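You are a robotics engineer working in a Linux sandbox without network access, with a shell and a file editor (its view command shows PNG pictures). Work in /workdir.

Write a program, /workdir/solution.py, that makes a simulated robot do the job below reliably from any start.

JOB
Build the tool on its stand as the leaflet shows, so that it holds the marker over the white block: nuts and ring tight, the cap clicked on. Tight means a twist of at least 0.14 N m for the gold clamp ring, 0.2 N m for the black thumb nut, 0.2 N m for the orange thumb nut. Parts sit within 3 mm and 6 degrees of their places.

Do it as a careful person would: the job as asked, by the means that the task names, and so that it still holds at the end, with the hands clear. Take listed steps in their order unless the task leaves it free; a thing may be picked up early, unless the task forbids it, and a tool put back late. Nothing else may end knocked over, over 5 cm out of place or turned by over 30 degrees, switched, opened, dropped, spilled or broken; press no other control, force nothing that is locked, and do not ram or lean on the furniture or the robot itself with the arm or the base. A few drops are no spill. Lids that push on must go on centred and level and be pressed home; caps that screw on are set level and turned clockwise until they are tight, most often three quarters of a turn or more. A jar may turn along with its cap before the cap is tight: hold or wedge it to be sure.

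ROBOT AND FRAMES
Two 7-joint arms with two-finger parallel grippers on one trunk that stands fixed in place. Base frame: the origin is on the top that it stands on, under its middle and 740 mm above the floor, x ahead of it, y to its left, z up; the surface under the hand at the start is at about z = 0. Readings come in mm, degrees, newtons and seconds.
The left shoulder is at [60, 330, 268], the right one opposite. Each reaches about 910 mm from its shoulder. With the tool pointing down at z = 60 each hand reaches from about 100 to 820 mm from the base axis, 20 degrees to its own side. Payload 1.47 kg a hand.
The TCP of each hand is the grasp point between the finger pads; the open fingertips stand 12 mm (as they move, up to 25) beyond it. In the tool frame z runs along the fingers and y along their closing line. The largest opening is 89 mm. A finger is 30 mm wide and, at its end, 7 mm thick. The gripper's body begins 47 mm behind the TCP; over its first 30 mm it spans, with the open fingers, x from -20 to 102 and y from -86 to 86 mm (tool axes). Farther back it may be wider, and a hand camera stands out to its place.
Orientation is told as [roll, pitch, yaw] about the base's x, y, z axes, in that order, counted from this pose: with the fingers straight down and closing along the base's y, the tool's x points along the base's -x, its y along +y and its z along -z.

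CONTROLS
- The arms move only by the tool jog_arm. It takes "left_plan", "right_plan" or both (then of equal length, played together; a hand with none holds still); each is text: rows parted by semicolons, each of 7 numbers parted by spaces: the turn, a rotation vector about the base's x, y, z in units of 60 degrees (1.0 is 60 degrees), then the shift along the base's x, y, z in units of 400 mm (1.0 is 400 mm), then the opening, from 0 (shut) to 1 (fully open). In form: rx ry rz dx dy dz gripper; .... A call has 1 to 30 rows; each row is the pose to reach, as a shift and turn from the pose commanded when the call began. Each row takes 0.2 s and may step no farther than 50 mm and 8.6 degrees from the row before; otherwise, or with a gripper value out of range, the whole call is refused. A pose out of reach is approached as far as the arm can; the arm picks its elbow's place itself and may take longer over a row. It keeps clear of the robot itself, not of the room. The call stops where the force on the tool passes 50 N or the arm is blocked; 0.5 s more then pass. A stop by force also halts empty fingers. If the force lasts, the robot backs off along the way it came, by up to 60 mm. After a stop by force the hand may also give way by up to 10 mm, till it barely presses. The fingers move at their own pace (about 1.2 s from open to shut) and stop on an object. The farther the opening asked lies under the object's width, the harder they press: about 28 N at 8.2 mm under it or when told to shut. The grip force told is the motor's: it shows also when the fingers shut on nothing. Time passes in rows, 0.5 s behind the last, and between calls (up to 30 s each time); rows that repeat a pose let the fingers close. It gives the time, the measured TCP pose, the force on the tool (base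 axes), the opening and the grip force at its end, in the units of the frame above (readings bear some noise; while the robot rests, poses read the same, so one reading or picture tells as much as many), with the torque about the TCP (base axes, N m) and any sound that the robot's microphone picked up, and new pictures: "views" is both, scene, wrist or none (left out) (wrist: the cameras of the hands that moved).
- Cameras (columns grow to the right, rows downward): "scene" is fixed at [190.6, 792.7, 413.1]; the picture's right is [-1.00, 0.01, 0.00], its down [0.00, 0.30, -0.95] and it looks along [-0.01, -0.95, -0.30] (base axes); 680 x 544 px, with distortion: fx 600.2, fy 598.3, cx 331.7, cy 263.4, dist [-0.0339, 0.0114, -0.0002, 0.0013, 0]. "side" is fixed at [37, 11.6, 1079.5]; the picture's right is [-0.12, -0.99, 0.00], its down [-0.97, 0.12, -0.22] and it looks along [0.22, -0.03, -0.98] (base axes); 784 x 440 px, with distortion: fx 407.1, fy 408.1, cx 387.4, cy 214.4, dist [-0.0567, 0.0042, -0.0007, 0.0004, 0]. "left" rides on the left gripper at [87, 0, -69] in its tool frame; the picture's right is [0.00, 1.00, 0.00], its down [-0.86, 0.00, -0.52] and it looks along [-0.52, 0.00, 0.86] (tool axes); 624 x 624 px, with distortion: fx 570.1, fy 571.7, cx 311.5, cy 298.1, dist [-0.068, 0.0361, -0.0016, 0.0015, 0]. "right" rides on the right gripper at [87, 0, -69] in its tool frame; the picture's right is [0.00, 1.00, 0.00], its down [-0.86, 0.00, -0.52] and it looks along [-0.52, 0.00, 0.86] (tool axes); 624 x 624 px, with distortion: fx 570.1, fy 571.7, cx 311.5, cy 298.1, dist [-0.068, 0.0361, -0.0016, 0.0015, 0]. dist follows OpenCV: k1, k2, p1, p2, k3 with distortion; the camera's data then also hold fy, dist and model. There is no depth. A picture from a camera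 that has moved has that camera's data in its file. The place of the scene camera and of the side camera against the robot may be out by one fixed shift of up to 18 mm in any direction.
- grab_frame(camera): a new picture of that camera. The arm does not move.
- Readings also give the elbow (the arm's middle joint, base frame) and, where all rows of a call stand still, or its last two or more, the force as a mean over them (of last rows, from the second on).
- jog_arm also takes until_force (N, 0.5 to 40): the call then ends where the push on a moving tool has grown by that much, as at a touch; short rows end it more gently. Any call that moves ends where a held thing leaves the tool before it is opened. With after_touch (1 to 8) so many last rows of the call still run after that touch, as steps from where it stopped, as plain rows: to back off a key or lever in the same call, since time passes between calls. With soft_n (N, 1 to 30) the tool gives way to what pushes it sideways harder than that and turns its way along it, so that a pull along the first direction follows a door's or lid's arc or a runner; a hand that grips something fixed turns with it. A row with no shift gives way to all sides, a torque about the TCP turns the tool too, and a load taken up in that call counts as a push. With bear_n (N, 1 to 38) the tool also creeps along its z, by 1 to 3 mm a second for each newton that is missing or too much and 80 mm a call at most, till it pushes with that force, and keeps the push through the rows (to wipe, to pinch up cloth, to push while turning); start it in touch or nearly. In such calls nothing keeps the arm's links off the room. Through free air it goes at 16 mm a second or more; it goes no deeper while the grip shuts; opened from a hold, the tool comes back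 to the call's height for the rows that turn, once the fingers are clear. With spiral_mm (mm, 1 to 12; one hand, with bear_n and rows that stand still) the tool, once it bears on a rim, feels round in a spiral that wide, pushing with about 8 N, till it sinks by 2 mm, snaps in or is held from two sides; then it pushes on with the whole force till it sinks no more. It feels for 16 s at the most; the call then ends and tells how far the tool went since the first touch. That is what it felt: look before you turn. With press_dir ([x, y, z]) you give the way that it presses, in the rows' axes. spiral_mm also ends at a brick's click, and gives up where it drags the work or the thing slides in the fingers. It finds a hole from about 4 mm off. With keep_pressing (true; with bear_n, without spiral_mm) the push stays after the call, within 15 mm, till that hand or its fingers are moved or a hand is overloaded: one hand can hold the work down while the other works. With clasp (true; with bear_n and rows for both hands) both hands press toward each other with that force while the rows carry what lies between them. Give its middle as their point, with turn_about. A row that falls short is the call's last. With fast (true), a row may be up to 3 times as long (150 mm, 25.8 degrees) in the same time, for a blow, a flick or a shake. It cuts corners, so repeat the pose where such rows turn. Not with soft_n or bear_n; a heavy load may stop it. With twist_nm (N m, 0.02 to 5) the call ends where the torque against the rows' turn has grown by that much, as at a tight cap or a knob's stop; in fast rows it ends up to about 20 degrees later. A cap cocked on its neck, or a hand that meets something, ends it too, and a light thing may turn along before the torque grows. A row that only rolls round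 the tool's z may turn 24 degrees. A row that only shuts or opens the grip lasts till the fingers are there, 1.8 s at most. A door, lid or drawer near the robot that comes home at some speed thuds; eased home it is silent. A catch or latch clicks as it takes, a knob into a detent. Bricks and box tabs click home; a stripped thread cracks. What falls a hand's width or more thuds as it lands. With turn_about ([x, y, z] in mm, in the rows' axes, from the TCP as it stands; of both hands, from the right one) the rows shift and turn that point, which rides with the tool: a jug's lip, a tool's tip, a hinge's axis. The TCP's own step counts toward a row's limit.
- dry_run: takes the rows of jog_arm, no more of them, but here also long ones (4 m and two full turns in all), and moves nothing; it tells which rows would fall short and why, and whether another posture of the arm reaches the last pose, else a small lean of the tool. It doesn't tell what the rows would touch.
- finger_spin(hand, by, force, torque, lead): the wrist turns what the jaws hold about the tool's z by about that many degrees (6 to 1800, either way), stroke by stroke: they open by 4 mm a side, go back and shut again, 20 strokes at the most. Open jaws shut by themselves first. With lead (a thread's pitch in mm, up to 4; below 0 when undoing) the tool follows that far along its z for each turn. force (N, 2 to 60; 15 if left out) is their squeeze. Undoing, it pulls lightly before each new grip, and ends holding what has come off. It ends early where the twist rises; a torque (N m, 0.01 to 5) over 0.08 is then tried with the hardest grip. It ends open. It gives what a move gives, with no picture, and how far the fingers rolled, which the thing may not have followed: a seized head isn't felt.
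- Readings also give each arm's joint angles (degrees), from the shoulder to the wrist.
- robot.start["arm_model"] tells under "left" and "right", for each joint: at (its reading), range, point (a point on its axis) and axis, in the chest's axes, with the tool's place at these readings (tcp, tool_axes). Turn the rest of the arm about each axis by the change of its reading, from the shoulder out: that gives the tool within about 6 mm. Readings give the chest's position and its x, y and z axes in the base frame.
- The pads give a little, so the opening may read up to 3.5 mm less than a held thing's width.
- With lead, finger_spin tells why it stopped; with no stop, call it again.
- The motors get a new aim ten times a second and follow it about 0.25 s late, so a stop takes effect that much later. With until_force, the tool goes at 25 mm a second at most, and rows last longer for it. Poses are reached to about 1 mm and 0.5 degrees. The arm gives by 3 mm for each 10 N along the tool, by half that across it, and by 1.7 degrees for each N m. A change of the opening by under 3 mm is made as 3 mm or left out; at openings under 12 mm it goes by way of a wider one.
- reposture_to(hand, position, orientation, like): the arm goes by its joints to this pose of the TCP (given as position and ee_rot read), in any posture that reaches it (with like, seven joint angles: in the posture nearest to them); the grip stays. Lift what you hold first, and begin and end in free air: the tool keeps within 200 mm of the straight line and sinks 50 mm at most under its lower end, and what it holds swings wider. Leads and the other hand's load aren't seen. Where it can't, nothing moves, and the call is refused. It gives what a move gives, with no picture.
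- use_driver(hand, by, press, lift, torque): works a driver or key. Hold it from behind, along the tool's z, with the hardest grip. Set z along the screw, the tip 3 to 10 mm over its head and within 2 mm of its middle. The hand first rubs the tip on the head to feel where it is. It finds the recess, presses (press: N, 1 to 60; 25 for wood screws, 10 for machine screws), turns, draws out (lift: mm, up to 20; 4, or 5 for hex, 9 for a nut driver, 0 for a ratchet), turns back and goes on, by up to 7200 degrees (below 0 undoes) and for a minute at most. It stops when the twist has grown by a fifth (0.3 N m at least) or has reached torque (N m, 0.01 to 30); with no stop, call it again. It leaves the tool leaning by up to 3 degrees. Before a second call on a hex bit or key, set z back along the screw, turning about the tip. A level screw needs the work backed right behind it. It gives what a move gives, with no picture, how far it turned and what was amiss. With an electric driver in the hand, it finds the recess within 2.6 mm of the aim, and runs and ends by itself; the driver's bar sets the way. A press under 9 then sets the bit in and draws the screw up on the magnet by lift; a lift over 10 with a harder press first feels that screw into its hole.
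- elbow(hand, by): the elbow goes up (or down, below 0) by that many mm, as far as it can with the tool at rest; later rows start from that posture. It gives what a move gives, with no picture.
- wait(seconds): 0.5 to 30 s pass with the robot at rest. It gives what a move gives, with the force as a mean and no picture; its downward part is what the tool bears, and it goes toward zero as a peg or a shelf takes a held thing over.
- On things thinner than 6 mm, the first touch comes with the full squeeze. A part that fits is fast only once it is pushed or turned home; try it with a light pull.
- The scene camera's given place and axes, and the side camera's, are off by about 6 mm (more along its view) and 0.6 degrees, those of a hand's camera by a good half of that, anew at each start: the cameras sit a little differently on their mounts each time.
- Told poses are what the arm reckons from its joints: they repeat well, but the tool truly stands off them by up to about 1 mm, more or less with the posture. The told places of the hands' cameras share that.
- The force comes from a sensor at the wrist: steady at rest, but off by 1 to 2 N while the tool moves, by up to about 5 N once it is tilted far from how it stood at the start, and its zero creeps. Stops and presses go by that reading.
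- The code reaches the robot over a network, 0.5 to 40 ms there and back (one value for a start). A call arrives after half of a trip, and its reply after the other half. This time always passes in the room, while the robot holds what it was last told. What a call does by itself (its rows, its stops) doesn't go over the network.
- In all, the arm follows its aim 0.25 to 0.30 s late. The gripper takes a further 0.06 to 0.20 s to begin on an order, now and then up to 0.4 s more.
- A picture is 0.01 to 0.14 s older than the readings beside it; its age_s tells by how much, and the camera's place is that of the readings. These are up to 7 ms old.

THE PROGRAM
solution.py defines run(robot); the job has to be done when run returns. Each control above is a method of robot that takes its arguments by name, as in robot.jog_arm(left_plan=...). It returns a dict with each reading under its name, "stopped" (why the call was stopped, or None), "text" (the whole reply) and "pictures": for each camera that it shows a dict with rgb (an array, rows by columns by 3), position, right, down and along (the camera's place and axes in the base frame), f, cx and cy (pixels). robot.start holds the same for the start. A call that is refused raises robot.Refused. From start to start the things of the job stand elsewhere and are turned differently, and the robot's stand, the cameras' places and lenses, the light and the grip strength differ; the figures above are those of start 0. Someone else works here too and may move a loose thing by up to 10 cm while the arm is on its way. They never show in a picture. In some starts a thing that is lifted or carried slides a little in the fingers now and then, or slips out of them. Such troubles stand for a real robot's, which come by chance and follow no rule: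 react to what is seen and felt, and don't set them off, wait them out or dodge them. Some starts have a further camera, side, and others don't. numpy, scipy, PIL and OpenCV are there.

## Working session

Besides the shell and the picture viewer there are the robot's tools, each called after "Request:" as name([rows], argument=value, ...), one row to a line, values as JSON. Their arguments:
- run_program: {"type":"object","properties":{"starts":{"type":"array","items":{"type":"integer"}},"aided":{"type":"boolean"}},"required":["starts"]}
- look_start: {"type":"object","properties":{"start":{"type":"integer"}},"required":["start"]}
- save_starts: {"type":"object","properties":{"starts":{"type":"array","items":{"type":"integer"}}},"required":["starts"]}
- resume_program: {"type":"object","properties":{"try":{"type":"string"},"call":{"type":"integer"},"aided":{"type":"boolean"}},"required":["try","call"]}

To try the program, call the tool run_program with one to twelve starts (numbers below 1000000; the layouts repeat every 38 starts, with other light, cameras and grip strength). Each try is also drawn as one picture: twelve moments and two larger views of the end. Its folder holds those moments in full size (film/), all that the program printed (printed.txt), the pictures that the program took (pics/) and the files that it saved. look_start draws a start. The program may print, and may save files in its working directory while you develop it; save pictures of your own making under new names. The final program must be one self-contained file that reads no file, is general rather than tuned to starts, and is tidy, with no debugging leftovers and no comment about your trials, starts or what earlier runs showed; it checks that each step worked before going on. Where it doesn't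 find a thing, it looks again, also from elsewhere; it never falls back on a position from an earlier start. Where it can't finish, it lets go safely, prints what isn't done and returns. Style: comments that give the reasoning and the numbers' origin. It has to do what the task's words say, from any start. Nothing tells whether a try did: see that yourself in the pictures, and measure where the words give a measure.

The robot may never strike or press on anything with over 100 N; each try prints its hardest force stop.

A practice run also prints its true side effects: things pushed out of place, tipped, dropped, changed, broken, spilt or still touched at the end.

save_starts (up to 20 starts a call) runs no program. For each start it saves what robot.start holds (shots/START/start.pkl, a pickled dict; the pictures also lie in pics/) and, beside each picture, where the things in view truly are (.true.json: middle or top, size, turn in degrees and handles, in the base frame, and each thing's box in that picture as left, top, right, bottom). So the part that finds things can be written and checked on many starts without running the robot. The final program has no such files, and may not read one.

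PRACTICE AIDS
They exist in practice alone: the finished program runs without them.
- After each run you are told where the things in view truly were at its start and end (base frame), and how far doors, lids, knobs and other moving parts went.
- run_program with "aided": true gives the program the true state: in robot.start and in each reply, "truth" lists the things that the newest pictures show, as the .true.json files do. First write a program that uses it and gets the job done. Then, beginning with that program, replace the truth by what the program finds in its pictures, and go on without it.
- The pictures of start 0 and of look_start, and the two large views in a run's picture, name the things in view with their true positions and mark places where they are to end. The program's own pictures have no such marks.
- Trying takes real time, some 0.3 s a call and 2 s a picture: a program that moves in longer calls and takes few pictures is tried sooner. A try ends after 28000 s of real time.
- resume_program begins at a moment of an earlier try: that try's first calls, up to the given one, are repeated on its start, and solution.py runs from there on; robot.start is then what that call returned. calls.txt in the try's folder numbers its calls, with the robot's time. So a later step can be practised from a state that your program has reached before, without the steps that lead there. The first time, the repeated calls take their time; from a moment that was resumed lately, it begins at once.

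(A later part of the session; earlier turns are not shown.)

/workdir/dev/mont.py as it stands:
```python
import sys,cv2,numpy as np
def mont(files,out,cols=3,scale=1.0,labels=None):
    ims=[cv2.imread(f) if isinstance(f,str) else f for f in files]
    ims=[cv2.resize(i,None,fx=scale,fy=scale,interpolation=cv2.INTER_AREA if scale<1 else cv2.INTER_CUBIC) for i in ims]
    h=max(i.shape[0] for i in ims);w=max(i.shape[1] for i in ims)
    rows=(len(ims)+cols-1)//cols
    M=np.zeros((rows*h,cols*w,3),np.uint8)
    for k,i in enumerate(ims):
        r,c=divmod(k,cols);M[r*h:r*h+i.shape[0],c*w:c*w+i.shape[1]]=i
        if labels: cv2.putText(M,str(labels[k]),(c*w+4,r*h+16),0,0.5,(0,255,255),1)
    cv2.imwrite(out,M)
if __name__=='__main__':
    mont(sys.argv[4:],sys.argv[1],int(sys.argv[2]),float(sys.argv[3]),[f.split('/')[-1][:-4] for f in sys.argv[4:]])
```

```bash
cd /workdir; cat src/h_job.py; cat dev/hooks.py dev/r1.py dev/mk.py dev/lg.sh dev/sf.py
```

```text
# ---------------------------------------------------------------- taking a part and putting it down

SHINY = ("rod", "spring")       # their glints mislead a close fit
CLOSE = (10, 6, 4, 3, 2, 2)     # reaches for a fit from close by
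UP = (0.0, 0.0, 1.0)


def measure_hold(hand, view):
    """Follow the load's sliding in the fingers. The model's own errors drop out, as only the change counts.

    One picture hardly tells down from aside, and a part slides the way that it is pulled; so
    down is tried first, and any other way must fit clearly better.
    """
    thing = hand.load
    if hand.seen is not None:
        T, support = max((fit(view, thing.shape, shifted(view.tool @ hand.seen, z=-slide), (0.1, 0.1, 3, 0.3, 0.3, 0.3))
                          for slide in (0, 3, 6)), key=lambda f: f[1])
        free, free_support = fit(view, thing.shape, T, (1.5, 0.5, 0.1, 0.3, 1, 1), CLOSE, axes=view.tool)
        if max(support, free_support) > 0.35:
            seen = inverse(view.tool) @ (free if free_support > support + 0.05 else T)
            hand.hold, hand.seen = seen @ inverse(hand.seen) @ hand.hold, seen
    thing.pose = view.tool @ hand.hold


def come_in(pick, thing):
    """Bring the open fingers round a part. It is measured from afar, and again with the fingertips just over it."""
    hand, cell = pick.hand, pick.hand.cell
    T = pick.start @ inverse(pick.hold)
    hand.travel(backed(T, APPROACH), way_in(Surroundings(hand, [thing], later=True), T)[1], opening=pick.opening)
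    hand.enter(-T[:3, 2])
    just_over = fingertip(pick.opening) - carry(pick.hold, thing.shape.skin)[:, 2].min() + 6
    for least in (0.5, 0.3)[:1 if thing.base else 2]:
        relocate(cell, hand.look(), thing, least)
        if not alike(thing.pose, pick.start, 10, 10):
            raise Trouble(f"the {thing.kind} has moved")
        T = thing.pose @ inverse(pick.hold)
        hand.move(backed(T, just_over))
    if hand.feel([shifted(T, z=3 * pick.grazing)], 8):
        raise Trouble(f"the fingers met something on the way to the {thing.kind}")
    if pick.grazing:
        # The floor is felt, as a millimetre matters here. The fingertips come forward as they shut.
        touched = hand.feel([shifted(T, z=-4)], 3, step=0.7)
        hand.move(shifted(hand.aim, z=0.7 + max(fingertip(pick.width) - fingertip(pick.opening), 0)) if touched else T)
        thing.pose = shifted(thing.pose, z=hand.pose[2, 3] - T[2, 3])


def take(pick, thing):
    hand = pick.hand
    hand.cell.make_way(hand)
    hand.pick, thing.pose = pick, pick.start
    come_in(pick, thing)
    hand.set_fingers(0)
    if not -4.5 < hand.width - pick.width < 3:
        thing.lost = True
        raise Trouble(f"the fingers closed to {hand.width:.0f} mm on the {thing.kind}")
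    # The pads have centred the part and turned it square, and it still rests where it did.
    hand.pick = pick._replace(start=thing.pose)
    hand.load, hand.held, hand.hold, hand.seen = thing, hand.width, inverse(hand.pose) @ thing.pose, None
    hand.hold[1, 3] = pick.hold[1, 3]
    if thing.kind not in SHINY:
        view = hand.look()
        lean = 0.01 if min(tilt_of(thing.pose) % 90, -tilt_of(thing.pose) % 90) < 0.1 and not thing.base else 2
        T, support = fit(view, thing.shape, view.tool @ hand.hold, (1, 1, 0.01, lean, lean, 1), CLOSE)
        hand.hold = inverse(view.tool) @ T if support > 0.4 else hand.hold
        T, support = fit(view, thing.shape, view.tool @ hand.hold, (1.5, 0.5, 0.1, 0.3, 1, 1), axes=view.tool)
        hand.seen = inverse(view.tool) @ T if support > 0.4 else None
    hand.leave()


def let_go(hand, opening, farther=0.0):
    hand.load = None
    hand.set_fingers(opening)
    hand.leave(farther)


def set_down(hand, spot):
    """Leave the load at a pose, on the table or where it was taken; a touch tells when it is down."""
    thing = hand.load
    T = shifted(spot @ inverse(hand.hold), z=max(1 - lowest(hand_boxes(hand.width)[:2], spot @ inverse(hand.hold)), 0))
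    hand.travel(backed(T, APPROACH), way_in(Surroundings(hand, later=True), T)[1])
    hand.enter(-T[:3, 2])
    before = hand.hold
    measure_hold(hand, hand.look())
    T = T @ before @ inverse(hand.hold)
    over = shifted(T, z=6)
    hand.move(backed(over, 40))
    if not hand.feel([over], 6):
        hand.feel([shifted(T, z=-5)], 3, step=1)
    thing.pose = come_to_rest(thing.shape, shifted(spot, *(hand.pose @ hand.hold - spot)[:2, 3]))
    thing.lost = hand.pose[2, 3] > T[2, 3] + 8
    let_go(hand, hand.pick.opening)


def fetch(cell, step):
    """Get a part for the step into a hand that can seat it. Returns that hand."""
    for _ in range(4):
        _, thing, pick, spot = plan(cell, step, [(t, t.pose) for t in cell.all_of(step.kind) if not t.placed])
        if pick is None:
            break
        pick.hand.failures.append(pick.start @ inverse(pick.hold))      # in case this comes to nothing
        take(pick, thing)
        if spot is None:
            return pick.hand
        thing.base = None
        set_down(pick.hand, spot)
        if thing.lost:
            find(cell, thing)
    raise Trouble(f"no way to take the {step.kind}")


# ---------------------------------------------------------------- working at the stand

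def measure_work(cell, view, part):
    """Measure the stand with all that is on it, which takes out the arm's own error in this posture.

    Heights are better known than seen. The part that matters next has some play of its
    own, so it is then measured by itself.
    """
    stand, work = cell.stand, [t for t in cell.known() if t.placed]
    cell.move(stand, fit(view, stand.shape, stand.pose, (1.5, 1.5, 0.01, 0.01, 0.01, 0.3), (8, 5, 3, 2),
                         cell.solids(without=[stand] + work), riders=[(t.shape, t.pose) for t in work if t.kind != "spring"])[0])
    if part is not stand:
        cell.move(part, fit(view, part.shape, part.pose, (0.5, 0.5, 0.01, 0.05, 0.05, 0.01 if part.kind in ROUND else 0.5),
                            (8, 5, 3, 2), cell.solids(without=[part]))[0])


def go_over(hands, step, holds, opening):
    """Bring the best of the hands over the step's place, and look. Returns the hand, its hold, the yaw and the view."""
    options = [(*best_seat(Surroundings(hand, [step.thing], later=True), step, hold, opening), hand, hold)
               for hand in hands for hold in holds]
    # A hand that is parked has a long way to come.
    _, yaw, joints, hand, hold = min(options, key=lambda o: o[0] + norm(o[3].pose[:2, 3] - step.seat(0)[:2, 3]) / 250)
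    if yaw is None:
        raise Trouble(f"no room for a hand at the place of the {step.kind}")
    T = shifted(step.seat(yaw), z=step.fall) @ inverse(hold)
    step.tried = hand, T
    hand.cell.make_way(hand)
    hand.travel(shifted(T, z=step.entry + VIEW_GAP), joints, opening=None if hand.load else opening)
    hand.enter(UP)
    return hand, hold, yaw, hand.look()


def height_over(hand, seat):
    return (inverse(seat) @ hand.pose @ hand.hold)[2, 3]


# A hole's chamfer draws a part in from about 1.3 mm off; these shifts leave no gap out to 4 mm.
ASIDE = np.r_[[(0, 0, 0)], hoop(1.6, 0, 6), hoop(3.1, 0, 12)]


def lower(hand, step, seat):
    """Slide the load down its guide until it rests. Where it catches on a rim, lift it and try again
    a little aside; where it sticks on the way, let the guide draw the hand into line."""
    def at(height):
        return shifted(seat, *ASIDE[catches]) @ pose(z=height) @ inverse(hand.hold)

    rest, height, catches, jams = step.rest + step.fall, step.entry + 7, 0, 0
    while catches < len(ASIDE) and jams < 4:
        hand.move(at(height + 3))
        # A stop comes 0.3 s late, so the rows are short wherever a touch is likely.
        heights = np.arange(rest - (0 if step.fall else 5), height + 2, 1.25)[::-1]
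        hand.feel([at(h) for h in heights if min(abs(h - mark) for mark in (*step.rims, rest)) <= 5], 6, step=40)
        height = height_over(hand, seat)
        # A rod or spring may have slid unseen in the fingers.
        if height < rest + (7 if step.kind in SHINY else 2.5):
            return
        measure_hold(hand, hand.look())
        if any(abs(height - rim) < 5 for rim in step.rims):
            catches += 1
        else:
            hand.bear(10, 4, soft_n=2)
            seat, catches, jams = shifted(seat, *(hand.pose @ hand.hold - seat)[:2, 3]), 0, jams + 1
        height = height_over(hand, seat)
    raise Trouble(f"the {step.kind} does not go in")


def swing(hand, T, thing):
    """Room to roll the hand about an upright tool pose: the turn to the start of a stroke, and the stroke (degrees)."""
    around, boxes = Surroundings(hand, [thing]), swept(hand_boxes(GRIPS[thing.kind][0].width + RELEASE), 10)
    least, ends = min(around.gap(boxes, T) - 0.5, 4), []
    for way in (-5, 5):
        turn = 0
        while (abs(turn) < 180 and abs(hand.joints[6] - turn - way) < 168
               and around.gap(boxes, turned(T, turn + way, T[:3, 3])) >= least):
            turn += way
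        ends.append(turn)
    stroke = min(ends[1] - ends[0], 180)
    if stroke < 20:
        raise Trouble(f"no room to turn the {thing.kind}")
    return np.clip(stroke / 2, ends[0] + stroke, ends[1]), stroke


def rolled_from(hand, T):
    """How far the hand has rolled clockwise from the tool pose T."""
    return (yaw_of(T) - yaw_of(hand.pose) + 90) % 360 - 90


def regrip(hand, T, width):
    """Open, roll back to the tool pose T, and grip again. A row that only rolls may turn by 24 degrees."""
    angle = rolled_from(hand, T)
    rows = [hand.aim] + [T @ pose(yaw=left) for left in np.linspace(angle, 0, int(abs(angle) / 23) + 2)]
    hand.jog([(P, width + RELEASE) for P in rows] + [(T, 0)])


def start_thread(hand, step, seat):
    """Set a nut on its thread and turn it under a light push. If a pull then lifts it, try again a little aside."""
    begin, stroke = swing(hand, seat @ inverse(hand.hold), hand.load)
    for aside in ASIDE[:7]:
        lower(hand, step, shifted(turned(seat, begin, seat[:3, 3]), *aside))
        hand.roll(stroke, 12, bear_n=5)
        # The first 3 mm only take the push off; the next 3 pull with about 7 N.
        level = hand.pose[2, 3]
        hand.jog([(shifted(hand.aim, z=1.5 * k), 0) for k in (1, 2, 3, 4, 4)])
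        if hand.pose[2, 3] < level + 1.3:
            hand.jog([(shifted(hand.aim, z=-3), 0)] * 2)
            step.turned = stroke
            return
        hand.roll(-stroke, 12)
    raise Trouble(f"the {step.kind} does not take its thread")


def install(hand, step):
    """Put the load on its place and let go."""
    cell, thing, base = hand.cell, hand.load, step.base.thing
    opening = hand.pick.width + RELEASE
    _, _, yaw, view = go_over([hand], step, [hand.hold], opening)
    measure_hold(hand, view)
    measure_work(cell, view, base)
    (start_thread if step.torque else lower)(hand, step, step.seat(yaw))
    thing.pose, thing.base, thing.placed = step.seat(0 if thing.kind in ROUND else yaw), base, True
    step.thing = thing
    let_go(hand, opening, 20)


def reach(cell, step, holds, opening, part=None):
    """Bring an empty hand over a part that is on its place. Returns the hand and the tool pose for the hold."""
    hand, hold, yaw, view = go_over(cell.hands, step, holds, opening)
    measure_work(cell, view, part or step.base.thing)
    return hand, step.thing.pose @ pose(yaw=yaw) @ inverse(hold)


def enclose(hand, T):
    """Go down to T with open fingers."""
    hand.move(shifted(T, z=25))
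    if hand.feel([T], 8):
        raise Trouble("the fingers met something at the stand")


def tighten(cell, step):
    """Run a nut down stroke by stroke; once it is snug, go on by 3 degrees at a time and read the twist at rest.

    The threads advance 1 mm a turn. The twist is taken to 1.6 times what is asked, or to 1.25 times if the pads slip.
    """
    thing, grip = step.thing, GRIPS[step.kind][0]
    hand, T = reach(cell, step, [hold_of(grip, 0)], grip.width + RELEASE)
    begin, stroke = swing(hand, T, thing)
    T = turned(T, begin, T[:3, 3])
    enclose(hand, shifted(T, z=max(step.rest - step.turned / 360, 0)))
    zero, snug = hand.reading("torque")[2], False
    while step.turned < 360 * (step.rest + 4):
        regrip(hand, shifted(T, z=max(step.rest - step.turned / 360, 0)), grip.width)
        if abs(hand.width - grip.width) > 4:
            step.undo()
            raise Trouble(f"the {step.kind} is not on its thread")
        if snug:
            twists = [0]
            while twists[-1] < 1.6 * step.torque and 3 * len(twists) <= min(stroke, 60):
                hand.roll(3, 1.5)
                twists.append(hand.reading("torque")[2] - zero)
            if twists[-1] >= 1.6 * step.torque or min(twists[-4:]) >= 1.25 * step.torque:
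                let_go(hand, grip.width + RELEASE, 20)
                return
            snug = twists[-1] > 0.06
        else:       # fast while it surely has 2 mm left to go
            snug = hand.roll(stroke, 24 if step.turned + stroke < 360 * (step.rest - 2) else 8, twist_nm=0.1)
        step.turned += rolled_from(hand, T)
    step.turned = 360 * step.rest
    raise Trouble(f"the {step.kind} does not get tight")


def press_home(cell, step):
    """Press on a slender part's top with shut fingers; the height at which it stops tells that it is in.

    The cap is pressed harder and harder until it is heard to snap on.
    """
    top = step.thing.shape.edges[:, 2].max()
    hand, T = reach(cell, step, [inverse(tool_pose((0, 0, top + fingertip(0)), 0))], 0)
    if not hand.feel([shifted(T, z=12)], 5, step=5):
        hand.feel([shifted(T, z=-6)], 4, step=1)
    for force in step.presses if -5 < hand.pose[2, 3] - T[2, 3] < 15 else ():
        if not any("snap" in sound for sound in cell.sounds[step.begun:]):
            hand.bear(force, 8)
    height = hand.pose[2, 3] - T[2, 3]
    hand.leave()
    if abs(height) > 3:
        step.undo()
        raise Trouble(f"the top of the {step.kind} is {height:.0f} mm off")
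    if step.kind == "cap" and not any("snap" in sound for sound in cell.sounds[step.begun:]):
        raise Trouble("the cap has not clicked")


def sits(cell, step, view):
    """Whether a picture shows the part on its place."""
    thing = step.thing
    measure_work(cell, view, step.base.thing)
    if step.kind == "spring":
        return polish([Clues(view, [], "spring", thing.middle)], thing.shape, thing.pose, STANDING, (1, 0.7))[0] > 0.15
    T, support = fit(view, thing.shape, thing.pose, (0.5, 0.5, 3, 2, 2, 2), CLOSE, cell.solids(without=[thing]))
    return support > 0.45 and norm(carry(T, thing.shape.middle) - thing.middle) < 3


def check(cell, step):
    """Look at the part from where the hand is; if that leaves a doubt, from three more sides."""
    hand = step.tried[0]
    if not (sits(cell, step, hand.look()) or any(sits(cell, step, view) for view in look_round([hand], step.thing.middle))):
        step.undo()
        raise Trouble(f"the {step.kind} does not show on its place")


def true_up(cell, step, handle, holds, width):
    """Tightening drags the step's part round within its play, which takes the marker aside by up to 3 mm.
    Grip it by the handle and shift it back, with some slack for the give of the arm."""
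    slack, aside = 3.0 if handle is step else 0.7, cell.stand.pose[:3, 1]
    for _ in range(4):
        hand, T = reach(cell, handle, holds, width + RELEASE, step.thing)
        true = step.true_pose()
        marker = carry(inverse(true) @ cell.stand.pose, (MARKER_AT, 0, 0))
        error = (carry(true, marker) - carry(step.thing.pose, marker)) @ aside
        if abs(error) < 0.9:
            break
        enclose(hand, T)
        hand.set_fingers(0)
        # The body's column is 0.6 as far from the studs as the marker is.
        shift = error * (0.6 if handle is step else 1) + np.sign(error) * slack
        hand.jog([(P, 0) for P in hand.rows([shifted(hand.aim, *shift * aside)], 1)])
        let_go(hand, width + RELEASE)
    if hand.way_out:
        hand.leave()

# ---- development hooks
import pickle, time, base64, traceback, sys, io, builtins
np.set_printoptions(precision=2, suppress=True, linewidth=220)
class D: n = 0; cell = None; file = None; fits = []; t0 = time.time(); looks = []; truth = {}; robot = None; steps = []; model = None; cams = {}; before = None
def log(*a):
    if D.file is None: D.file = open('log.txt', 'w')
    builtins.print(*[round(float(x), 2) if isinstance(x, (float, np.floating)) else x for x in a], file=D.file, flush=True)
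def print(*a):
    builtins.print('#%d' % D.n, *[str(x)[:150] for x in a]); log('PRINT', *a)
def P(T):
    return None if T is None else '[%.1f %.1f %.1f y%.1f t%.1f]' % (*T[:3, 3], yaw_of(T), tilt_of(T))
_call = Cell.call
def _logged_call(self, control, **k):
    D.cell = self
    if D.before: k = D.before(self, control, k)
    try: r = _call(self, control, **k)
    except Trouble as e:
        D.n += 1; log('  #%d' % D.n, control, 'REFUSED', e); raise
    D.n += 1
    side = k.get('hand') or k.get('camera') or ('left' if 'left_plan' in k else 'right')
    if control == 'grab_frame':
        if 'truth' in r: D.truth[D.n] = r['truth']
        log('  #%d look %s' % (D.n, side)); return r
    extra = {a: b for a, b in k.items() if not a.endswith('_plan') and a not in ('views', 'hand', 'position', 'orientation', 'like', 'press_dir')}
    if control == 'dry_run': log('  #%d dry' % D.n, r['text'][:200]); return r
    known = ('time_s', 'chest', 'left_', 'right_')
    more = [l for l in r['text'].split('\n') if l and not l.startswith(known) and 'joints allow' not in l]
    log('  #%d t%.0f/%.0f %s %s' % (D.n, r['time_s'], time.time() - D.t0, control[:3], side[0]), len(k.get(side + '_plan', '').split(';')), extra or '', r[side + '_position'], r[side + '_ee_rot'],
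        'F', r[side + '_force'], 'M', r[side + '_torque'], 'w', r[side + '_grip_width'], r[side + '_gripper_force'], *more)
    return r
Cell.call = _logged_call
_look = Hand.look
def _numbered_look(self):
    v = _look(self); v.n = D.n; D.looks.append(D.n); D.cams[D.n] = (self.side, self.mount.copy(), v.opening, v.tool[:3, 3].copy()); return v
Hand.look = _numbered_look
KIND = {id(s): k for k, s in SHAPES.items()}
def note(view, who, shape, T0, T, s, **more):
    D.fits.append(dict(n=getattr(view, 'n', 0), side=view.hand.side, mount=view.hand.mount.copy(), opening=view.opening, who=who, kind=KIND.get(id(shape)), T0=T0, T=T, sup=s, **{'riders': [], 'others': [], **more}))
_fit = fit
def fit(view, shape, T, free=ON_TABLE, reaches=(6, 4, 3, 2, 2), others=(), axes=None, riders=()):
    R, s = _fit(view, shape, T, free, reaches, others, axes, riders)
    who = sys._getframe(1).f_code.co_name
    if who not in ('search', '<listcomp>', 'calibrate'):
        A = (np.eye(4) if axes is None else axes)[:3, :3]
        log('    fit', who, KIND.get(id(shape)), 'sup %.2f' % s, 'd', A.T @ (carry(R, shape.middle) - carry(T, shape.middle)), A.T @ turn_between(T, R))
        note(view, who, shape, T, R, s, free=free, axes=axes, reaches=reaches, riders=[(KIND.get(id(a)), b) for a, b in riders], others=[(KIND.get(id(a)), b) for a, b in others])
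    return R, s
_search = search
def search(view, kind, around, radius, count=4, others=()):
    r = _search(view, kind, around, radius, count, others)
    if radius < 300:
        log('    search', kind, radius, [(round(float(s), 2), (T[:2, 3] - around).round(1).tolist()) for s, T in r])
        for s, T in r[:1]: note(view, 'search', SHAPES[kind], T, T, s, others=[(KIND.get(id(a)), b) for a, b in others])
    return r
_polish = polish
def polish(clues, shape, T, *a, **k):
    s, R = _polish(clues, shape, T, *a, **k)
    who = sys._getframe(1).f_code.co_name
    if who not in ('best_pose', '<listcomp>'):
        log('    polish', who, KIND.get(id(shape)), '%.2f' % s, P(T), '->', P(R))
        for c in clues: note(c.view, who, shape, T, R, s)
    return s, R
_best_pose = best_pose
def best_pose(clues, kind, centre):
    s, T = _best_pose(clues, kind, centre); log('    best_pose', kind, centre, '%.2f' % s, P(T))
    for c in clues if T is not None else (): note(c.view, 'best%d' % len(D.fits), SHAPES[kind], T, T, s)
    return s, T
_leads = leads
def leads(*a):
    r = _leads(*a); log('    leads', [(round(float(m), 2), p.round().tolist(), int(v)) for m, p, v in r]); return r
_plan = plan
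def plan(cell, step, starts, relays=None):
    if relays is not None: return _plan(cell, step, starts, relays)
    t = time.time(); r = cost, thing, pick, spot = _plan(cell, step, starts)
    log('  PLAN %s cost %.1f (%.1fs)' % (step.kind, cost, time.time() - t), *(() if pick is None else (pick.hand.side, 'pick %.1f pitch %d graze %s open %.0f' % (pick.cost, pick.pitch, pick.grazing, pick.opening), 'thing', P(thing.pose), 'spot', P(spot))))
    return r
def _announce(name):
    f = globals()[name]
    def g(*a, **k):
        log(' >', name, *[getattr(x, 'kind', '') for x in a if hasattr(x, 'kind')]); return f(*a, **k)
    globals()[name] = g
for _name in ('find', 'set_down', 'install', 'tighten', 'press_home', 'check', 'true_up', 'recover', 'lower'): _announce(_name)
_find = find
def find(cell, thing):
    snapshot(cell, D.steps, 'find%d' % D.n)
    _find(cell, thing); log('  FOUND', thing.kind, P(thing.pose), 'middle', thing.middle, 'in rack' * bool(thing.base)); builtins.print('#%d found' % D.n, thing.kind, P(thing.pose))
CLASSES = {c.__name__: c for c in (Thing, Step, Hand, Cell, Pick, Arm)}
class Saver(pickle.Pickler):
    def persistent_id(self, o):
        if isinstance(o, type) and CLASSES.get(o.__name__) is o: return 'c', o.__name__
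        if isinstance(o, Shape): return 's', KIND[id(o)]
        if o is D.robot: return 'r', 0
class Loader(pickle.Unpickler):
    def persistent_load(self, p):
        return CLASSES[p[1]] if p[0] == 'c' else SHAPES[p[1]] if p[0] == 's' else D.robot
def snapshot(cell, steps, name):
    keep = cell.readings; cell.readings = {k: v for k, v in keep.items() if k not in ('pictures', 'truth')}
    f = io.BytesIO(); Saver(f).dump((cell, [{k: s.__dict__[k] for k in ('thing', 'turned', 'begun')} for s in steps])); cell.readings = keep
    pickle.dump(dict(n=D.n, blob=f.getvalue(), done=getattr(D, 'done', 0)), open('state_%s.pkl' % name, 'wb'))
    pickle.dump((D.fits, D.looks, D.cams), open('fits.pkl', 'wb')); pickle.dump(D.truth, open('truth.pkl', 'wb'))
def restore(robot, st):
    D.robot = robot; cell, saved = Loader(io.BytesIO(st['blob'])).load()
    steps = leaflet(cell.stand)
    for s, d in zip(steps, saved): s.__dict__.update(d)
    D.n, D.done = st['n'], st['done']
    return cell, steps

def run(robot):
    steps = []; D.robot = robot; D.done = 0
    try:
        if STATE:
            cell, steps = restore(robot, pickle.loads(base64.b64decode(STATE)))
        else:
            cell = Cell(robot); Survey(cell).run()
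            steps = leaflet(cell.stand)
            for t in cell.things: log(t.kind, P(t.pose), 'LOST' * t.lost)
        D.steps = steps
        for k, step in list(enumerate(steps))[D.done:LAST]:
            snapshot(cell, steps, k); log('STEP', k, step.kind, 'at call', D.n)
            do_step(cell, step); D.done = k + 1
        print('built')
    except Exception as e:
        log(traceback.format_exc()); print('ENDED at step %d' % D.done, repr(e))
    if steps: snapshot(cell, steps, 'end')
    for h in cell.hands:
        log(h.side, h.mount[:3, 3], turn_between(np.eye(4), h.mount))
        if D.done == 17: cell.make_way(h)
"""mk.py runner [last] [state.pkl]"""
import sys,glob,base64,ast,pickle
src=''.join(open(f).read() for f in sorted(glob.glob('/workdir/src/[a-y]_*.py')))+open('/workdir/dev/hooks.py').read()
last=int(sys.argv[2]) if len(sys.argv)>2 else 99
st=base64.b64encode(open(sys.argv[3],'rb').read()).decode() if len(sys.argv)>3 else ''
if st: print('resume at call',pickle.load(open(sys.argv[3],'rb'))['n'])
src+=f'\nLAST={last}\nSTATE={st!r}\n'+open('/workdir/dev/'+sys.argv[1]).read()
ast.parse(src); open('/workdir/solution.py','w').write(src)
#!/bin/bash
# lg.sh run from-pattern [n]
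awk "/$2/{f=1} f" /workdir/runs/$1/log.txt | grep -v "genexpr\|^  File\|^    [a-z~^]* *[a-z_.]*(\|~~~\|^Traceback" | sed 's/, /,/g; s/stopped in row/STOP/; s/(left hand): //; s/(right hand): //; s/the force on the tool changed by as.*/force/' | cut -c1-${W:-190} | head -${3:-60}
"""sf.py run [call numbers...]: overlay of the logged fits -> view/a.png"""
from lib import *
from mont import mont
run=sys.argv[1]; fits,looks,cams=pickle.load(open(f"/workdir/runs/{run}/fits.pkl","rb")); ims=[];lab=[]
zoom=int(os.environ.get('Z',40)); size=int(os.environ.get('S',400))
for a in sys.argv[2:]:
    n=int(a.rstrip('r')); F=[f for f in fits if f['n']==n]
    if a.endswith('r') or not F:
        ims.append(cv2.resize(cv2.rotate((255*(picture(run,n,'')['rgb'][:,:,::-1]/255.)**.7).astype(np.uint8),cv2.ROTATE_180),(size,size),interpolation=cv2.INTER_AREA)); lab.append(a); continue
    last={}
    for f in F: last[f['who'],f['kind']]=f
    for f in last.values():
        ims.append(overlay(view_of(run,f),[(f['kind'],f['T'])]+[(k,f['T']@inverse(f['T0'])@T) for k,T in f['riders']],zoom,size)); lab.append(f"{n} {f['who']} {f['kind']} {f['sup']:.2f}")
mont(ims,'/workdir/view/a.png',min(len(ims),int(os.environ.get('C',4))),1,lab)
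```

```bash
cd /workdir; W=230 dev/lg.sh 027_start10 "STEP 14" 75
```

```text
STEP 14 marker at call 582
  PLAN marker cost 0.6 (0.5s) right pick 0.0 pitch 0 graze False open 28 thing [424.8 -595.7 23.0 y-90.4 t0.0] spot None
  #583 t1073/1678 jog r 2  [288.6,-292.2,285.3] [0.0,0.0,177.7] F [-0.6,0.7,-1.0] M [-0.11,-0.1,0.0] w 28.5 0.0
  #584 t1074/1682 rep r 1  [387.3,-402.4,293.6] [0.8,2.9,109.8] F [-0.4,0.6,-1.1] M [-0.1,-0.07,0.0] w 28.5 0.0
  #585 t1076/1684 rep r 1  [424.9,-596.2,235.1] [0.1,-0.1,44.7] F [-0.4,0.4,-0.8] M [-0.08,-0.06,0.0] w 28.5 0.1
  #586 look right
    fit relocate rack sup 0.98 d [-0.4  -0.83 -0.  ] [-0.    0.    0.05]
    fit relocate marker sup 0.69 d [ 0.17  0.17 -0.  ] [ 0.05  0.19 -0.  ]
  #587 t1077/1688 jog r 3  [424.9,-596.6,174.8] [0.0,0.0,44.9] F [-0.6,0.4,-0.6] M [-0.06,-0.09,0.0] w 28.5 0.0
  #588 t1080/1693 jog r 14 {'until_force': 8} [424.9,-597.0,119.8] [0.0,0.0,44.9] F [-0.5,0.9,-1.0] M [-0.14,-0.09,0.0] w 28.5 0.1
  #589 t1082/1696 jog r 2  [424.9,-597.1,119.9] [0.0,0.0,44.9] F [-0.6,0.9,-1.1] M [-0.14,-0.09,0.01] w 11.5 28.2
  #590 look right
    fit take marker sup 0.44 d [0.13 0.34 0.  ] [-1.38  1.49  0.01]
    fit take marker sup 0.44 d [ 0. -0. -0.] [-0.    0.01 -0.  ]
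  #591 t1084/1702 jog r 6  [424.8,-596.3,235.3] [0.0,0.0,44.9] F [-0.4,0.2,-1.2] M [-0.04,-0.06,0.0] w 11.5 27.7
 > install marker
  #592 t1087/1709 rep r 1  [290.4,-362.4,283.5] [-0.5,-2.1,179.6] F [-0.4,0.6,-1.1] M [-0.1,-0.06,0.0] w 11.5 28.2
  #593 look right
    fit measure_hold marker sup 0.55 d [-0.03  0.   -0.01] [ 0.01 -0.25 -0.  ]
    fit measure_work stand sup 0.76 d [-0.1  -0.12 -0.  ] [-0.01  0.01  0.09]
    fit measure_work carriage sup 0.80 d [-0.06  0.32 -0.  ] [0.01 0.   0.33]
 > lower marker
  #594 t1088/1713 jog r 2  [289.5,-362.1,253.5] [-0.2,-1.6,-179.9] F [-0.5,0.7,-1.3] M [-0.11,-0.08,0.01] w 11.5 27.5
  #595 t1096/1732 jog r 26 {'until_force': 6} [291.0,-361.6,178.5] [-0.2,-1.6,-179.9] F [-0.7,0.6,0.2] M [-0.07,-0.08,0.01] w 11.5 28.1 STOP 26 force
  #596 t1097/1735 jog r 2  [291.0,-361.6,178.4] [-0.2,-1.6,-179.9] F [-0.5,0.6,-0.9] M [-0.09,-0.08,0.01] w 20.5 0.0
  #597 t1099/1739 jog r 7  [289.6,-361.9,303.4] [-0.2,-1.6,-179.9] F [-0.5,0.4,-1.1] M [-0.06,-0.07,0.0] w 20.5 0.1
 > press_home marker
  #598 t1100/1742 jog r 2  [289.6,-361.9,303.3] [-0.2,-1.6,-179.9] F [-0.4,0.4,-1.0] M [-0.06,-0.06,0.0] w 0.0 22.6
  #599 t1103/1746 rep r 1  [289.2,-361.7,333.2] [0.1,-0.1,89.8] F [-0.5,0.5,-0.9] M [-0.08,-0.07,0.01] w 0.0 22.9
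  #600 look right
    fit measure_work stand sup 0.86 d [ 0.45 -0.12 -0.  ] [-0.01  0.01 -0.02]
    fit measure_work carriage sup 0.83 d [ 0.16  0.37 -0.  ] [-0.   -0.    0.07]
  #601 t1108/1755 jog r 19 {'until_force': 5} [289.0,-361.7,239.8] [0.1,-0.1,90.0] F [-0.5,0.8,-1.1] M [-0.13,-0.08,0.01] w 0.0 22.6
  #602 t1111/1763 jog r 18 {'until_force': 4} [289.3,-361.3,227.6] [0.0,-0.1,90.0] F [-0.5,0.5,0.2] M [-0.11,-0.08,0.01] w 0.0 22.4 STOP 17 force
  #603 t1114/1771 jog r 8 {'bear_n': 6} [290.9,-361.8,227.4] [-0.2,0.0,89.9] F [-0.6,0.1,6.1] M [-0.11,-0.02,0.0] w 0.0 23.0
  #604 t1115/1776 jog r 6  [289.5,-361.7,328.8] [0.0,-0.1,90.0] F [-0.6,0.5,-0.9] M [-0.09,-0.09,0.0] w 0.0 22.5
STEP 15 ring at call 604
  PLAN ring cost 1.3 (0.5s) right pick 0.4 pitch 0 graze False open 44 thing [291.6 -462.6 0.0 y-3.1 t0.0] spot None
  #605 t1117/1780 jog r 2  [289.5,-361.7,328.6] [0.1,-0.1,90.0] F [-0.5,0.6,-0.9] M [-0.1,-0.08,0.0] w 43.2 0.2
  #606 t1119/1782 rep r 1  [291.6,-462.9,145.6] [0.0,-0.2,87.1] F [-0.4,0.5,-0.9] M [-0.07,-0.07,0.0] w 43.2 0.0
  #607 look right
    fit relocate ring sup 0.94 d [ 0.27 -0.87 -0.  ] [-0.    0.    0.09]
  #608 t1120/1786 jog r 4  [291.2,-463.0,43.6] [0.0,-0.1,87.1] F [-0.3,-0.1,-1.0] M [0.01,-0.05,0.0] w 43.2 0.2
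  #609 look right
    fit relocate ring sup 0.85 d [-0.28 -0.2  -0.  ] [-0.   -0.    5.17]
  #610 t1121/1789 jog r 2  [291.9,-464.5,43.4] [-0.1,-0.1,87.1] F [-0.5,0.3,-1.2] M [-0.04,-0.09,0.01] w 43.2 0.0
  #611 t1123/1791 jog r 4 {'until_force': 8} [291.5,-464.2,31.0] [-0.1,-0.1,87.1] F [-0.6,0.3,-0.8] M [-0.06,-0.09,0.0] w 43.2 0.0
  #612 t1124/1794 jog r 2  [291.6,-464.3,31.1] [-0.1,-0.1,87.1] F [-0.6,0.3,-0.7] M [-0.06,-0.09,0.0] w 27.5 27.7
  #613 look right
    fit take ring sup 0.93 d [ 0.03 -0.2  -0.  ] [-0.   -0.    0.01]
    fit take ring sup 0.91 d [0.03 0.01 0.04] [-0.02  0.59  0.  ]
  #614 t1126/1799 jog r 6  [291.1,-464.0,146.3] [-0.1,-0.1,87.1] F [-0.4,0.4,-1.2] M [-0.07,-0.07,0.0] w 27.5 27.6
 > install ring
  #615 t1128/1804 jog r 4  [291.5,-464.1,226.4] [-0.1,-0.1,87.1] F [-0.6,0.5,-1.2] M [-0.08,-0.1,0.0] w 27.5 27.6
  #616 t1129/1806 rep r 1  [288.9,-362.1,275.2] [-0.3,-0.2,90.0] F [-0.3,0.5,-1.2] M [-0.08,-0.06,0.0] w 27.5 28.1
  #617 look right
    fit measure_hold ring sup 0.88 d [-0.04 -0.01  0.01] [ 0.  -0.2  0. ]
    fit measure_work stand sup 0.83 d [-0.23 -0.19 -0.  ] [-0.01  0.01 -0.07]
    fit measure_work carriage sup 0.85 d [0.09 0.16 0.  ] [ 0.02 -0.   -0.07]
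 > lower ring
  #618 t1131/1813 jog r 5  [288.9,-362.2,244.4] [-0.4,0.2,119.9] F [-0.4,0.5,-1.2] M [-0.08,-0.07,0.01] w 27.5 27.7
  #619 t1137/1828 jog r 18 {'until_force': 6} [288.8,-362.9,174.5] [-0.3,0.3,119.8] F [-0.1,-0.2,0.1] M [-0.12,-0.12,-0.01] w 27.5 27.7 STOP 17 force
  #620 t1138/1835 jog r 5 {'bear_n': 5} [289.0,-362.9,174.3] [0.0,-0.4,60.1] F [-2.4,0.0,3.6] M [0.01,0.01,0.04] w 27.5 28.3
  #621 t1140/1841 jog r 5  [288.4,-362.4,176.9] [-0.2,-0.3,60.2] F [-1.3,0.9,-3.7] M [-0.12,-0.14,0.03] w 27.5 27.5
  #622 t1141/1848 jog r 5  [288.9,-362.4,177.5] [-0.2,-0.1,120.2] F [0.1,1.0,-4.2] M [-0.16,0.01,-0.01] w 27.2 28.3
 > lower ring
  #623 t1143/1853 jog r 3  [289.6,-360.5,238.0] [0.1,-0.5,120.1] F [-1.1,3.1,-18.6] M [0.0,-0.05,0.01] w 9.9 28.1
PRINT the ring slipped out of the fingers
 > recover
  #624 t1145/1861 jog r 2  [290.2,-360.9,237.1] [0.1,-0.5,120.1] F [-0.6,0.6,-1.1] M [-0.1,-0.09,0.0] w 17.9 0.1
  #625 t1146/1863 jog r 3  [291.2,-361.5,283.8] [-0.1,-0.1,119.6] F [-0.7,0.6,-1.1] M [-0.09,-0.11,0.0] w 17.9 0.0
 > find ring
  #626 t1148/1866 jog r 2  [291.2,-361.5,283.8] [-0.1,-0.1,119.6] F [-0.6,0.4,-1.1] M [-0.06,-0.1,0.01] w 88.3 0.1
  #627 t1151/1869 rep r 1  [220.8,-399.4,214.8] [-0.2,-0.1,29.9] F [-0.4,0.4,-1.2] M [-0.07,-0.06,0.0] w 88.3 0.0
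  #628 look right
```

```bash
cd /workdir; W=200 dev/lg.sh 027_start1 "STEP 14" 80; grep -n "STEP" runs/027_start3/log.txt | tr '\n' ' '
```

```text
STEP 14 marker at call 564
  PLAN marker cost 0.6 (0.7s) left pick 0.0 pitch 0 graze False open 28 thing [418.3 -200.9 23.0 y-93.9 t0.0] spot None
  #565 t1075/1663 jog l 2  [289.8,107.9,285.1] [0.1,-0.1,-168.0] F [0.0,0.3,-0.4] M [-0.06,0.0,0.0] w 28.5 0.1
  #566 t1077/1666 rep l 1  [375.5,-45.6,309.9] [2.5,0.4,123.4] F [-0.4,0.9,-0.3] M [-0.14,-0.03,0.0] w 28.5 0.2
  #567 t1079/1669 rep l 1  [418.7,-200.6,234.1] [0.1,0.1,56.0] F [0.5,0.1,-0.7] M [-0.04,0.08,0.01] w 28.5 0.1
  #568 look left
    fit relocate rack sup 0.98 d [-0.27  0.09 -0.  ] [-0.    0.    0.09]
    fit relocate marker sup 0.79 d [0.07 0.15 0.  ] [-0.08  0.18  0.  ]
  #569 t1080/1673 jog l 3  [419.0,-200.0,173.9] [0.0,0.1,56.1] F [-0.1,0.4,-0.1] M [-0.09,-0.01,0.0] w 28.5 0.1
  #570 t1084/1679 jog l 14 {'until_force': 8} [418.5,-200.5,119.7] [0.0,0.2,56.1] F [0.2,0.2,0.3] M [-0.06,0.04,0.01] w 28.5 0.1
  #571 t1085/1681 jog l 2  [418.5,-200.5,119.6] [0.0,0.2,56.1] F [0.0,0.4,0.3] M [-0.08,0.01,0.0] w 12.0 28.2
  #572 look left
    fit take marker sup 0.48 d [0.4  0.75 0.  ] [ 0.28 -0.43  0.  ]
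    fit take marker sup 0.49 d [-0.03  0.   -0.02] [ 0.01 -0.05  0.  ]
  #573 t1087/1686 jog l 6  [418.4,-200.4,234.5] [0.0,0.2,56.1] F [0.0,0.3,0.2] M [-0.06,0.01,-0.01] w 12.0 27.7
 > install marker
  #574 t1090/1693 rep l 1  [289.4,37.5,283.5] [0.3,0.4,165.0] F [0.2,0.3,0.1] M [-0.07,0.03,0.0] w 12.0 28.7
  #575 look left
    fit measure_hold marker sup 0.52 d [ 0.02 -0.   -0.01] [-0.11 -0.2  -0.02]
    fit measure_work stand sup 0.86 d [ 0.28  0.22 -0.  ] [-0.   -0.    0.02]
    fit measure_work carriage sup 0.90 d [ 0.2   0.05 -0.  ] [ 0.01 -0.   -0.03]
 > lower marker
  #576 t1091/1697 jog l 2  [290.4,37.7,254.7] [0.3,0.7,164.9] F [0.1,0.4,-0.2] M [-0.08,0.03,0.0] w 12.0 27.9
  #577 t1096/1710 jog l 26 {'until_force': 6} [290.8,37.2,206.2] [0.2,0.6,164.9] F [-0.1,0.7,1.3] M [-0.1,0.0,0.0] w 12.0 28.2 STOP 18 force
  #578 look left
    fit measure_hold marker sup 0.40 d [ 0.03 -0.07 -0.  ] [-0.25 -0.22 -0.05]
  #579 t1098/1715 jog l 2  [291.6,38.3,208.3] [0.3,0.6,164.9] F [0.0,0.6,-0.2] M [-0.12,0.02,0.0] w 12.0 28.4
  #580 t1099/1720 jog l 13 {'until_force': 6} [291.6,37.6,206.1] [0.3,0.7,164.9] F [-0.4,-0.3,1.2] M [-0.1,-0.01,0.0] w 12.0 27.5 STOP 5 force
  #581 look left
    fit measure_hold marker sup 0.42 d [ 0.03  0.04 -0.  ] [ 0.23 -0.48  0.06]
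  #582 t1100/1725 jog l 2  [289.7,40.0,209.2] [0.0,1.1,164.4] F [0.2,0.2,-0.6] M [-0.05,0.04,0.01] w 12.0 28.1
  #583 t1102/1730 jog l 13 {'until_force': 6} [290.2,38.7,206.2] [0.0,1.1,164.4] F [-0.3,0.4,0.5] M [-0.05,-0.01,0.0] w 12.0 28.2 STOP 5 force
  #584 look left
    fit measure_hold marker sup 0.40 d [-0.04  0.04 -0.01] [ 0.09 -0.4   0.02]
  #585 t1103/1735 jog l 2  [288.5,40.6,208.5] [0.1,1.1,164.9] F [-0.2,-0.6,-0.2] M [-0.09,0.0,0.0] w 12.0 27.7
  #586 t1104/1739 jog l 10 {'until_force': 6} [289.0,39.6,206.3] [0.1,1.1,164.9] F [-0.3,-0.3,1.4] M [-0.08,0.01,0.0] w 12.0 27.7 STOP 2 force
  #587 look left
    fit measure_hold marker sup 0.33 d [-0.05 -0.09 -0.  ] [-0.3  -0.02 -0.08]
  #588 t1106/1746 jog l 4 {'bear_n': 10,'soft_n': 2} [289.6,38.8,205.8] [0.1,1.1,164.9] F [-2.2,1.6,11.0] M [0.03,0.15,0.02] w 12.0 28.5
  #589 t1107/1750 jog l 2  [289.6,39.6,205.8] [0.3,1.3,164.9] F [-0.8,-0.9,5.3] M [-0.16,0.03,0.01] w 12.0 27.3
  #590 t1108/1754 jog l 10 {'until_force': 6} [289.2,39.6,206.0] [0.2,1.5,164.9] F [0.6,0.4,1.0] M [-0.15,-0.06,0.0] w 12.0 27.4 STOP 2 force
  #591 look left
    fit measure_hold marker sup 0.34 d [0.47 0.04 0.  ] [-0.06 -1.09 -0.03]
  #592 t1109/1760 jog l 4 {'bear_n': 10,'soft_n': 2} [289.3,38.6,205.4] [0.1,1.5,164.9] F [-1.7,-0.1,10.3] M [-0.07,0.04,0.02] w 12.0 28.2
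  #593 t1110/1764 jog l 2  [289.6,39.1,205.7] [0.2,1.1,164.8] F [0.3,-1.5,5.0] M [-0.14,-0.02,0.01] w 12.0 28.3
  #594 t1111/1767 jog l 9 {'until_force': 6} [289.6,39.5,206.2] [0.1,1.1,164.8] F [0.0,-0.1,1.6] M [-0.13,-0.03,0.0] w 12.0 27.6 STOP 1 force
  #595 look left
    fit measure_hold marker sup 0.38 d [0.81 0.09 0.  ] [-0.07 -1.78 -0.05]
  #596 t1113/1774 jog l 4 {'bear_n': 10,'soft_n': 2} [289.7,38.9,205.4] [0.3,1.2,164.8] F [-1.9,-0.3,10.1] M [-0.08,0.06,0.02] w 12.0 28.1
  #597 t1114/1778 jog l 2  [286.3,39.8,205.8] [0.0,3.4,164.8] F [2.0,-0.7,5.3] M [-0.12,-0.11,-0.02] w 12.0 28.7
  #598 t1115/1781 jog l 9 {'until_force': 6} [285.9,39.8,206.0] [0.0,3.4,164.9] F [0.6,0.0,2.0] M [-0.1,-0.1,-0.01] w 12.0 27.6 STOP 1 force
  #599 look left
    fit measure_hold marker sup 0.38 d [0.13 0.04 0.  ] [-0.01 -0.35 -0.01]
  #600 t1116/1789 jog l 4 {'bear_n': 10,'soft_n': 2} [286.3,39.0,205.6] [0.1,3.0,164.9] F [-0.2,-0.2,10.1] M [-0.05,-0.05,0.02] w 12.0 27.7
PRINT the marker does not go in
 > recover
  #601 t1118/1793 jog l 5  [284.8,40.9,277.4] [-0.2,2.7,164.8] F [0.0,0.2,-0.4] M [-0.06,0.0,0.0] w 12.0 27.5
 > set_down
  #602 t1121/1799 rep l 1  [424.3,-193.3,242.9] [0.0,3.5,56.0] F [0.0,0.3,-0.1] M [-0.08,0.0,0.0] w 12.0 27.3
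  #603 look left
    fit measure_hold marker sup 0.41 d [-0.53  0.01  0.01] [-0.01 -1.85 -0.01]
  #604 t1122/1803 jog l 3  [421.5,-196.8,175.0] [0.0,3.7,56.1] F [0.1,0.2,-0.4] M [-0.07,0.02,0.0] w 12.0 27.8
  #605 t1125/1809 jog l 11 {'until_force': 6} [420.1,-198.4,135.1] [0.1,3.6,56.1] F [0.1,0.5,-0.4] M [-0.11,0.03,0.0] w 12.0 27.2
  #606 t1127/1814 jog l 11 {'until_force': 3} [420.3,-198.5,124.1] [0.1,3.6,56.1] F [-0.1,0.2,-0.1] M [-0.07,0.0,0.0] w 12.0 27.9
  #607 t1129/1816 jog l 2  [420.3,-198.5,124.0] [0.1,3.6,56.1] F [0.1,0.4,-0.1] M [-0.09,0.02,0.01] w 28.5 0.0
  #608 t1130/1818 jog l 6  [424.6,-192.6,243.5] [0.0,3.7,56.1] F [-0.1,0.2,-0.1] M [-0.07,0.0,0.0] w 28.5 0.1
  PLAN marker cost 0.6 (0.8s) right pick 0.0 pitch 0 graze False open 28 thing [418.5 -200.7 23.0 y56.1 t0.2] spot None
  #609 t1134/1824 rep l 1  [517.3,447.6,400.2] [-0.6,-0.2,125.0] F [-0.1,0.2,-0.5] M [-0.06,0.01,0.0] w 28.5 0.1
  #610 t1137/1828 rep l 1  [83.9,599.3,459.9] [-0.1,0.0,-165.0] F [0.1,0.4,-0.2] M [-0.09,0.03,0.0] w 28.5 0.1
  #611 t1139/1830 jog r 2  [83.6,-599.1,460.2] [0.1,0.3,164.8] F [-0.5,-0.5,0.2] M [0.11,-0.04,-0.01] w 28.5 0.1
  #612 t1141/1834 rep r 1  [355.0,-514.7,353.4] [0.2,0.0,125.9] F [-0.3,-0.5,0.1] M [0.09,-0.02,-0.02] w 28.5 0.0
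  #613 t1144/1838 rep r 1  [419.0,-200.5,234.3] [0.3,0.3,86.4] F [-0.1,-0.3,-0.1] M [0.06,0.02,-0.01] w 28.5 0.0
  #614 look right
    fit relocate rack sup 0.93 d [ 0.17  0.84 -0.  ] [-0.    0.   -0.21]
    fit relocate marker sup 0.76 d [-0.34  0.17 -0.  ] [-0.17 -0.19 -0.  ]
  #615 t1145/1841 jog r 3  [418.4,-199.5,174.4] [0.2,0.2,85.9] F [-0.5,-0.5,0.2] M [0.09,-0.04,-0.01] w 28.5 0.1
  #616 t1149/1846 jog r 14 {'until_force': 8} [418.5,-199.4,119.4] [0.2,0.2,85.9] F [-0.3,-0.5,0.4] M [0.1,-0.03,-0.02] w 28.5 0.1
  #617 t1150/1849 jog r 2  [418.5,-199.4,119.3] [0.2,0.2,85.9] F [-0.4,-0.5,0.4] M [0.1,-0.02,-0.02] w 12.0 28.2
  #618 look right
    fit take marker sup 0.40 d [ 0.24 -0.43  0.  ] [ 1.41 -0.1   0.  ]
72:STEP 0 mount at call 47 110:STEP 1 block at call 69 199:STEP 2 post at call 119 235:STEP 3 post at call 139 302:STEP 4 body at call 180 338:STEP 5 black nut at call 200 531:STEP 6 black nut at call 375 875:STEP 7 rod at call 698 909:STEP 8 rod at call 722 940:STEP 9 carriage at call 743 976:STEP 10 spring at call 761 1001:STEP 11 spring at call 775 1030:STEP 12 plate at call 793 1103:STEP 13 orange nut at call 828 1300:STEP 14 marker at call 1004 1511:STEP 15 ring at call 1102 
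```

```bash
cd /workdir; grep -n -i "marker" src_v1/*.py | head -30; S=520 C=3 python dev/sf.py 027_start1 575r 578r 581r 584r 591r 599r
```

```text
src_v1/a_head.py:1:"""Build the marker tool on its test stand, in the leaflet's order.
src_v1/b_shapes.py:109:    s.cylinder(90, 0, 13.9, 20, 60)                                  # the marker's cup
src_v1/b_shapes.py:266:def marker_shape():
src_v1/b_shapes.py:288:          "plate": plate_shape(), "rod": rod_shape(), "spring": spring_shape(), "marker": marker_shape(),
src_v1/f_survey.py:7:IN_RACK = (("rod", -95, 4), ("rod", -55, 4), ("spring", -20, 20), ("spring", 15, 20), ("cap", 50, 20), ("marker", 90, 23))
src_v1/g_plan.py:19:         "marker": [Grip(0, 72, (0,), 12.2)],
src_v1/g_plan.py:21:ROUND = ("black nut", "orange nut", "ring", "rod", "spring", "marker")
src_v1/h_job.py:26:    marker = Step("marker", carriage, (HOLDER, 0, -27), ANY, 63)
src_v1/h_job.py:37:            marker,
src_v1/h_job.py:39:            Step("cap", marker, (0, 0, 91), ANY, 31)]
src_v1/h_job.py:58:    inside = [t for t in cell.things if t.kind in ("rod", "spring", "cap", "marker") and not t.placed]
src_v1/h_job.py:157:        if height > entry - 4 or hand.load.kind in ("marker", "ring", "cap"):
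```

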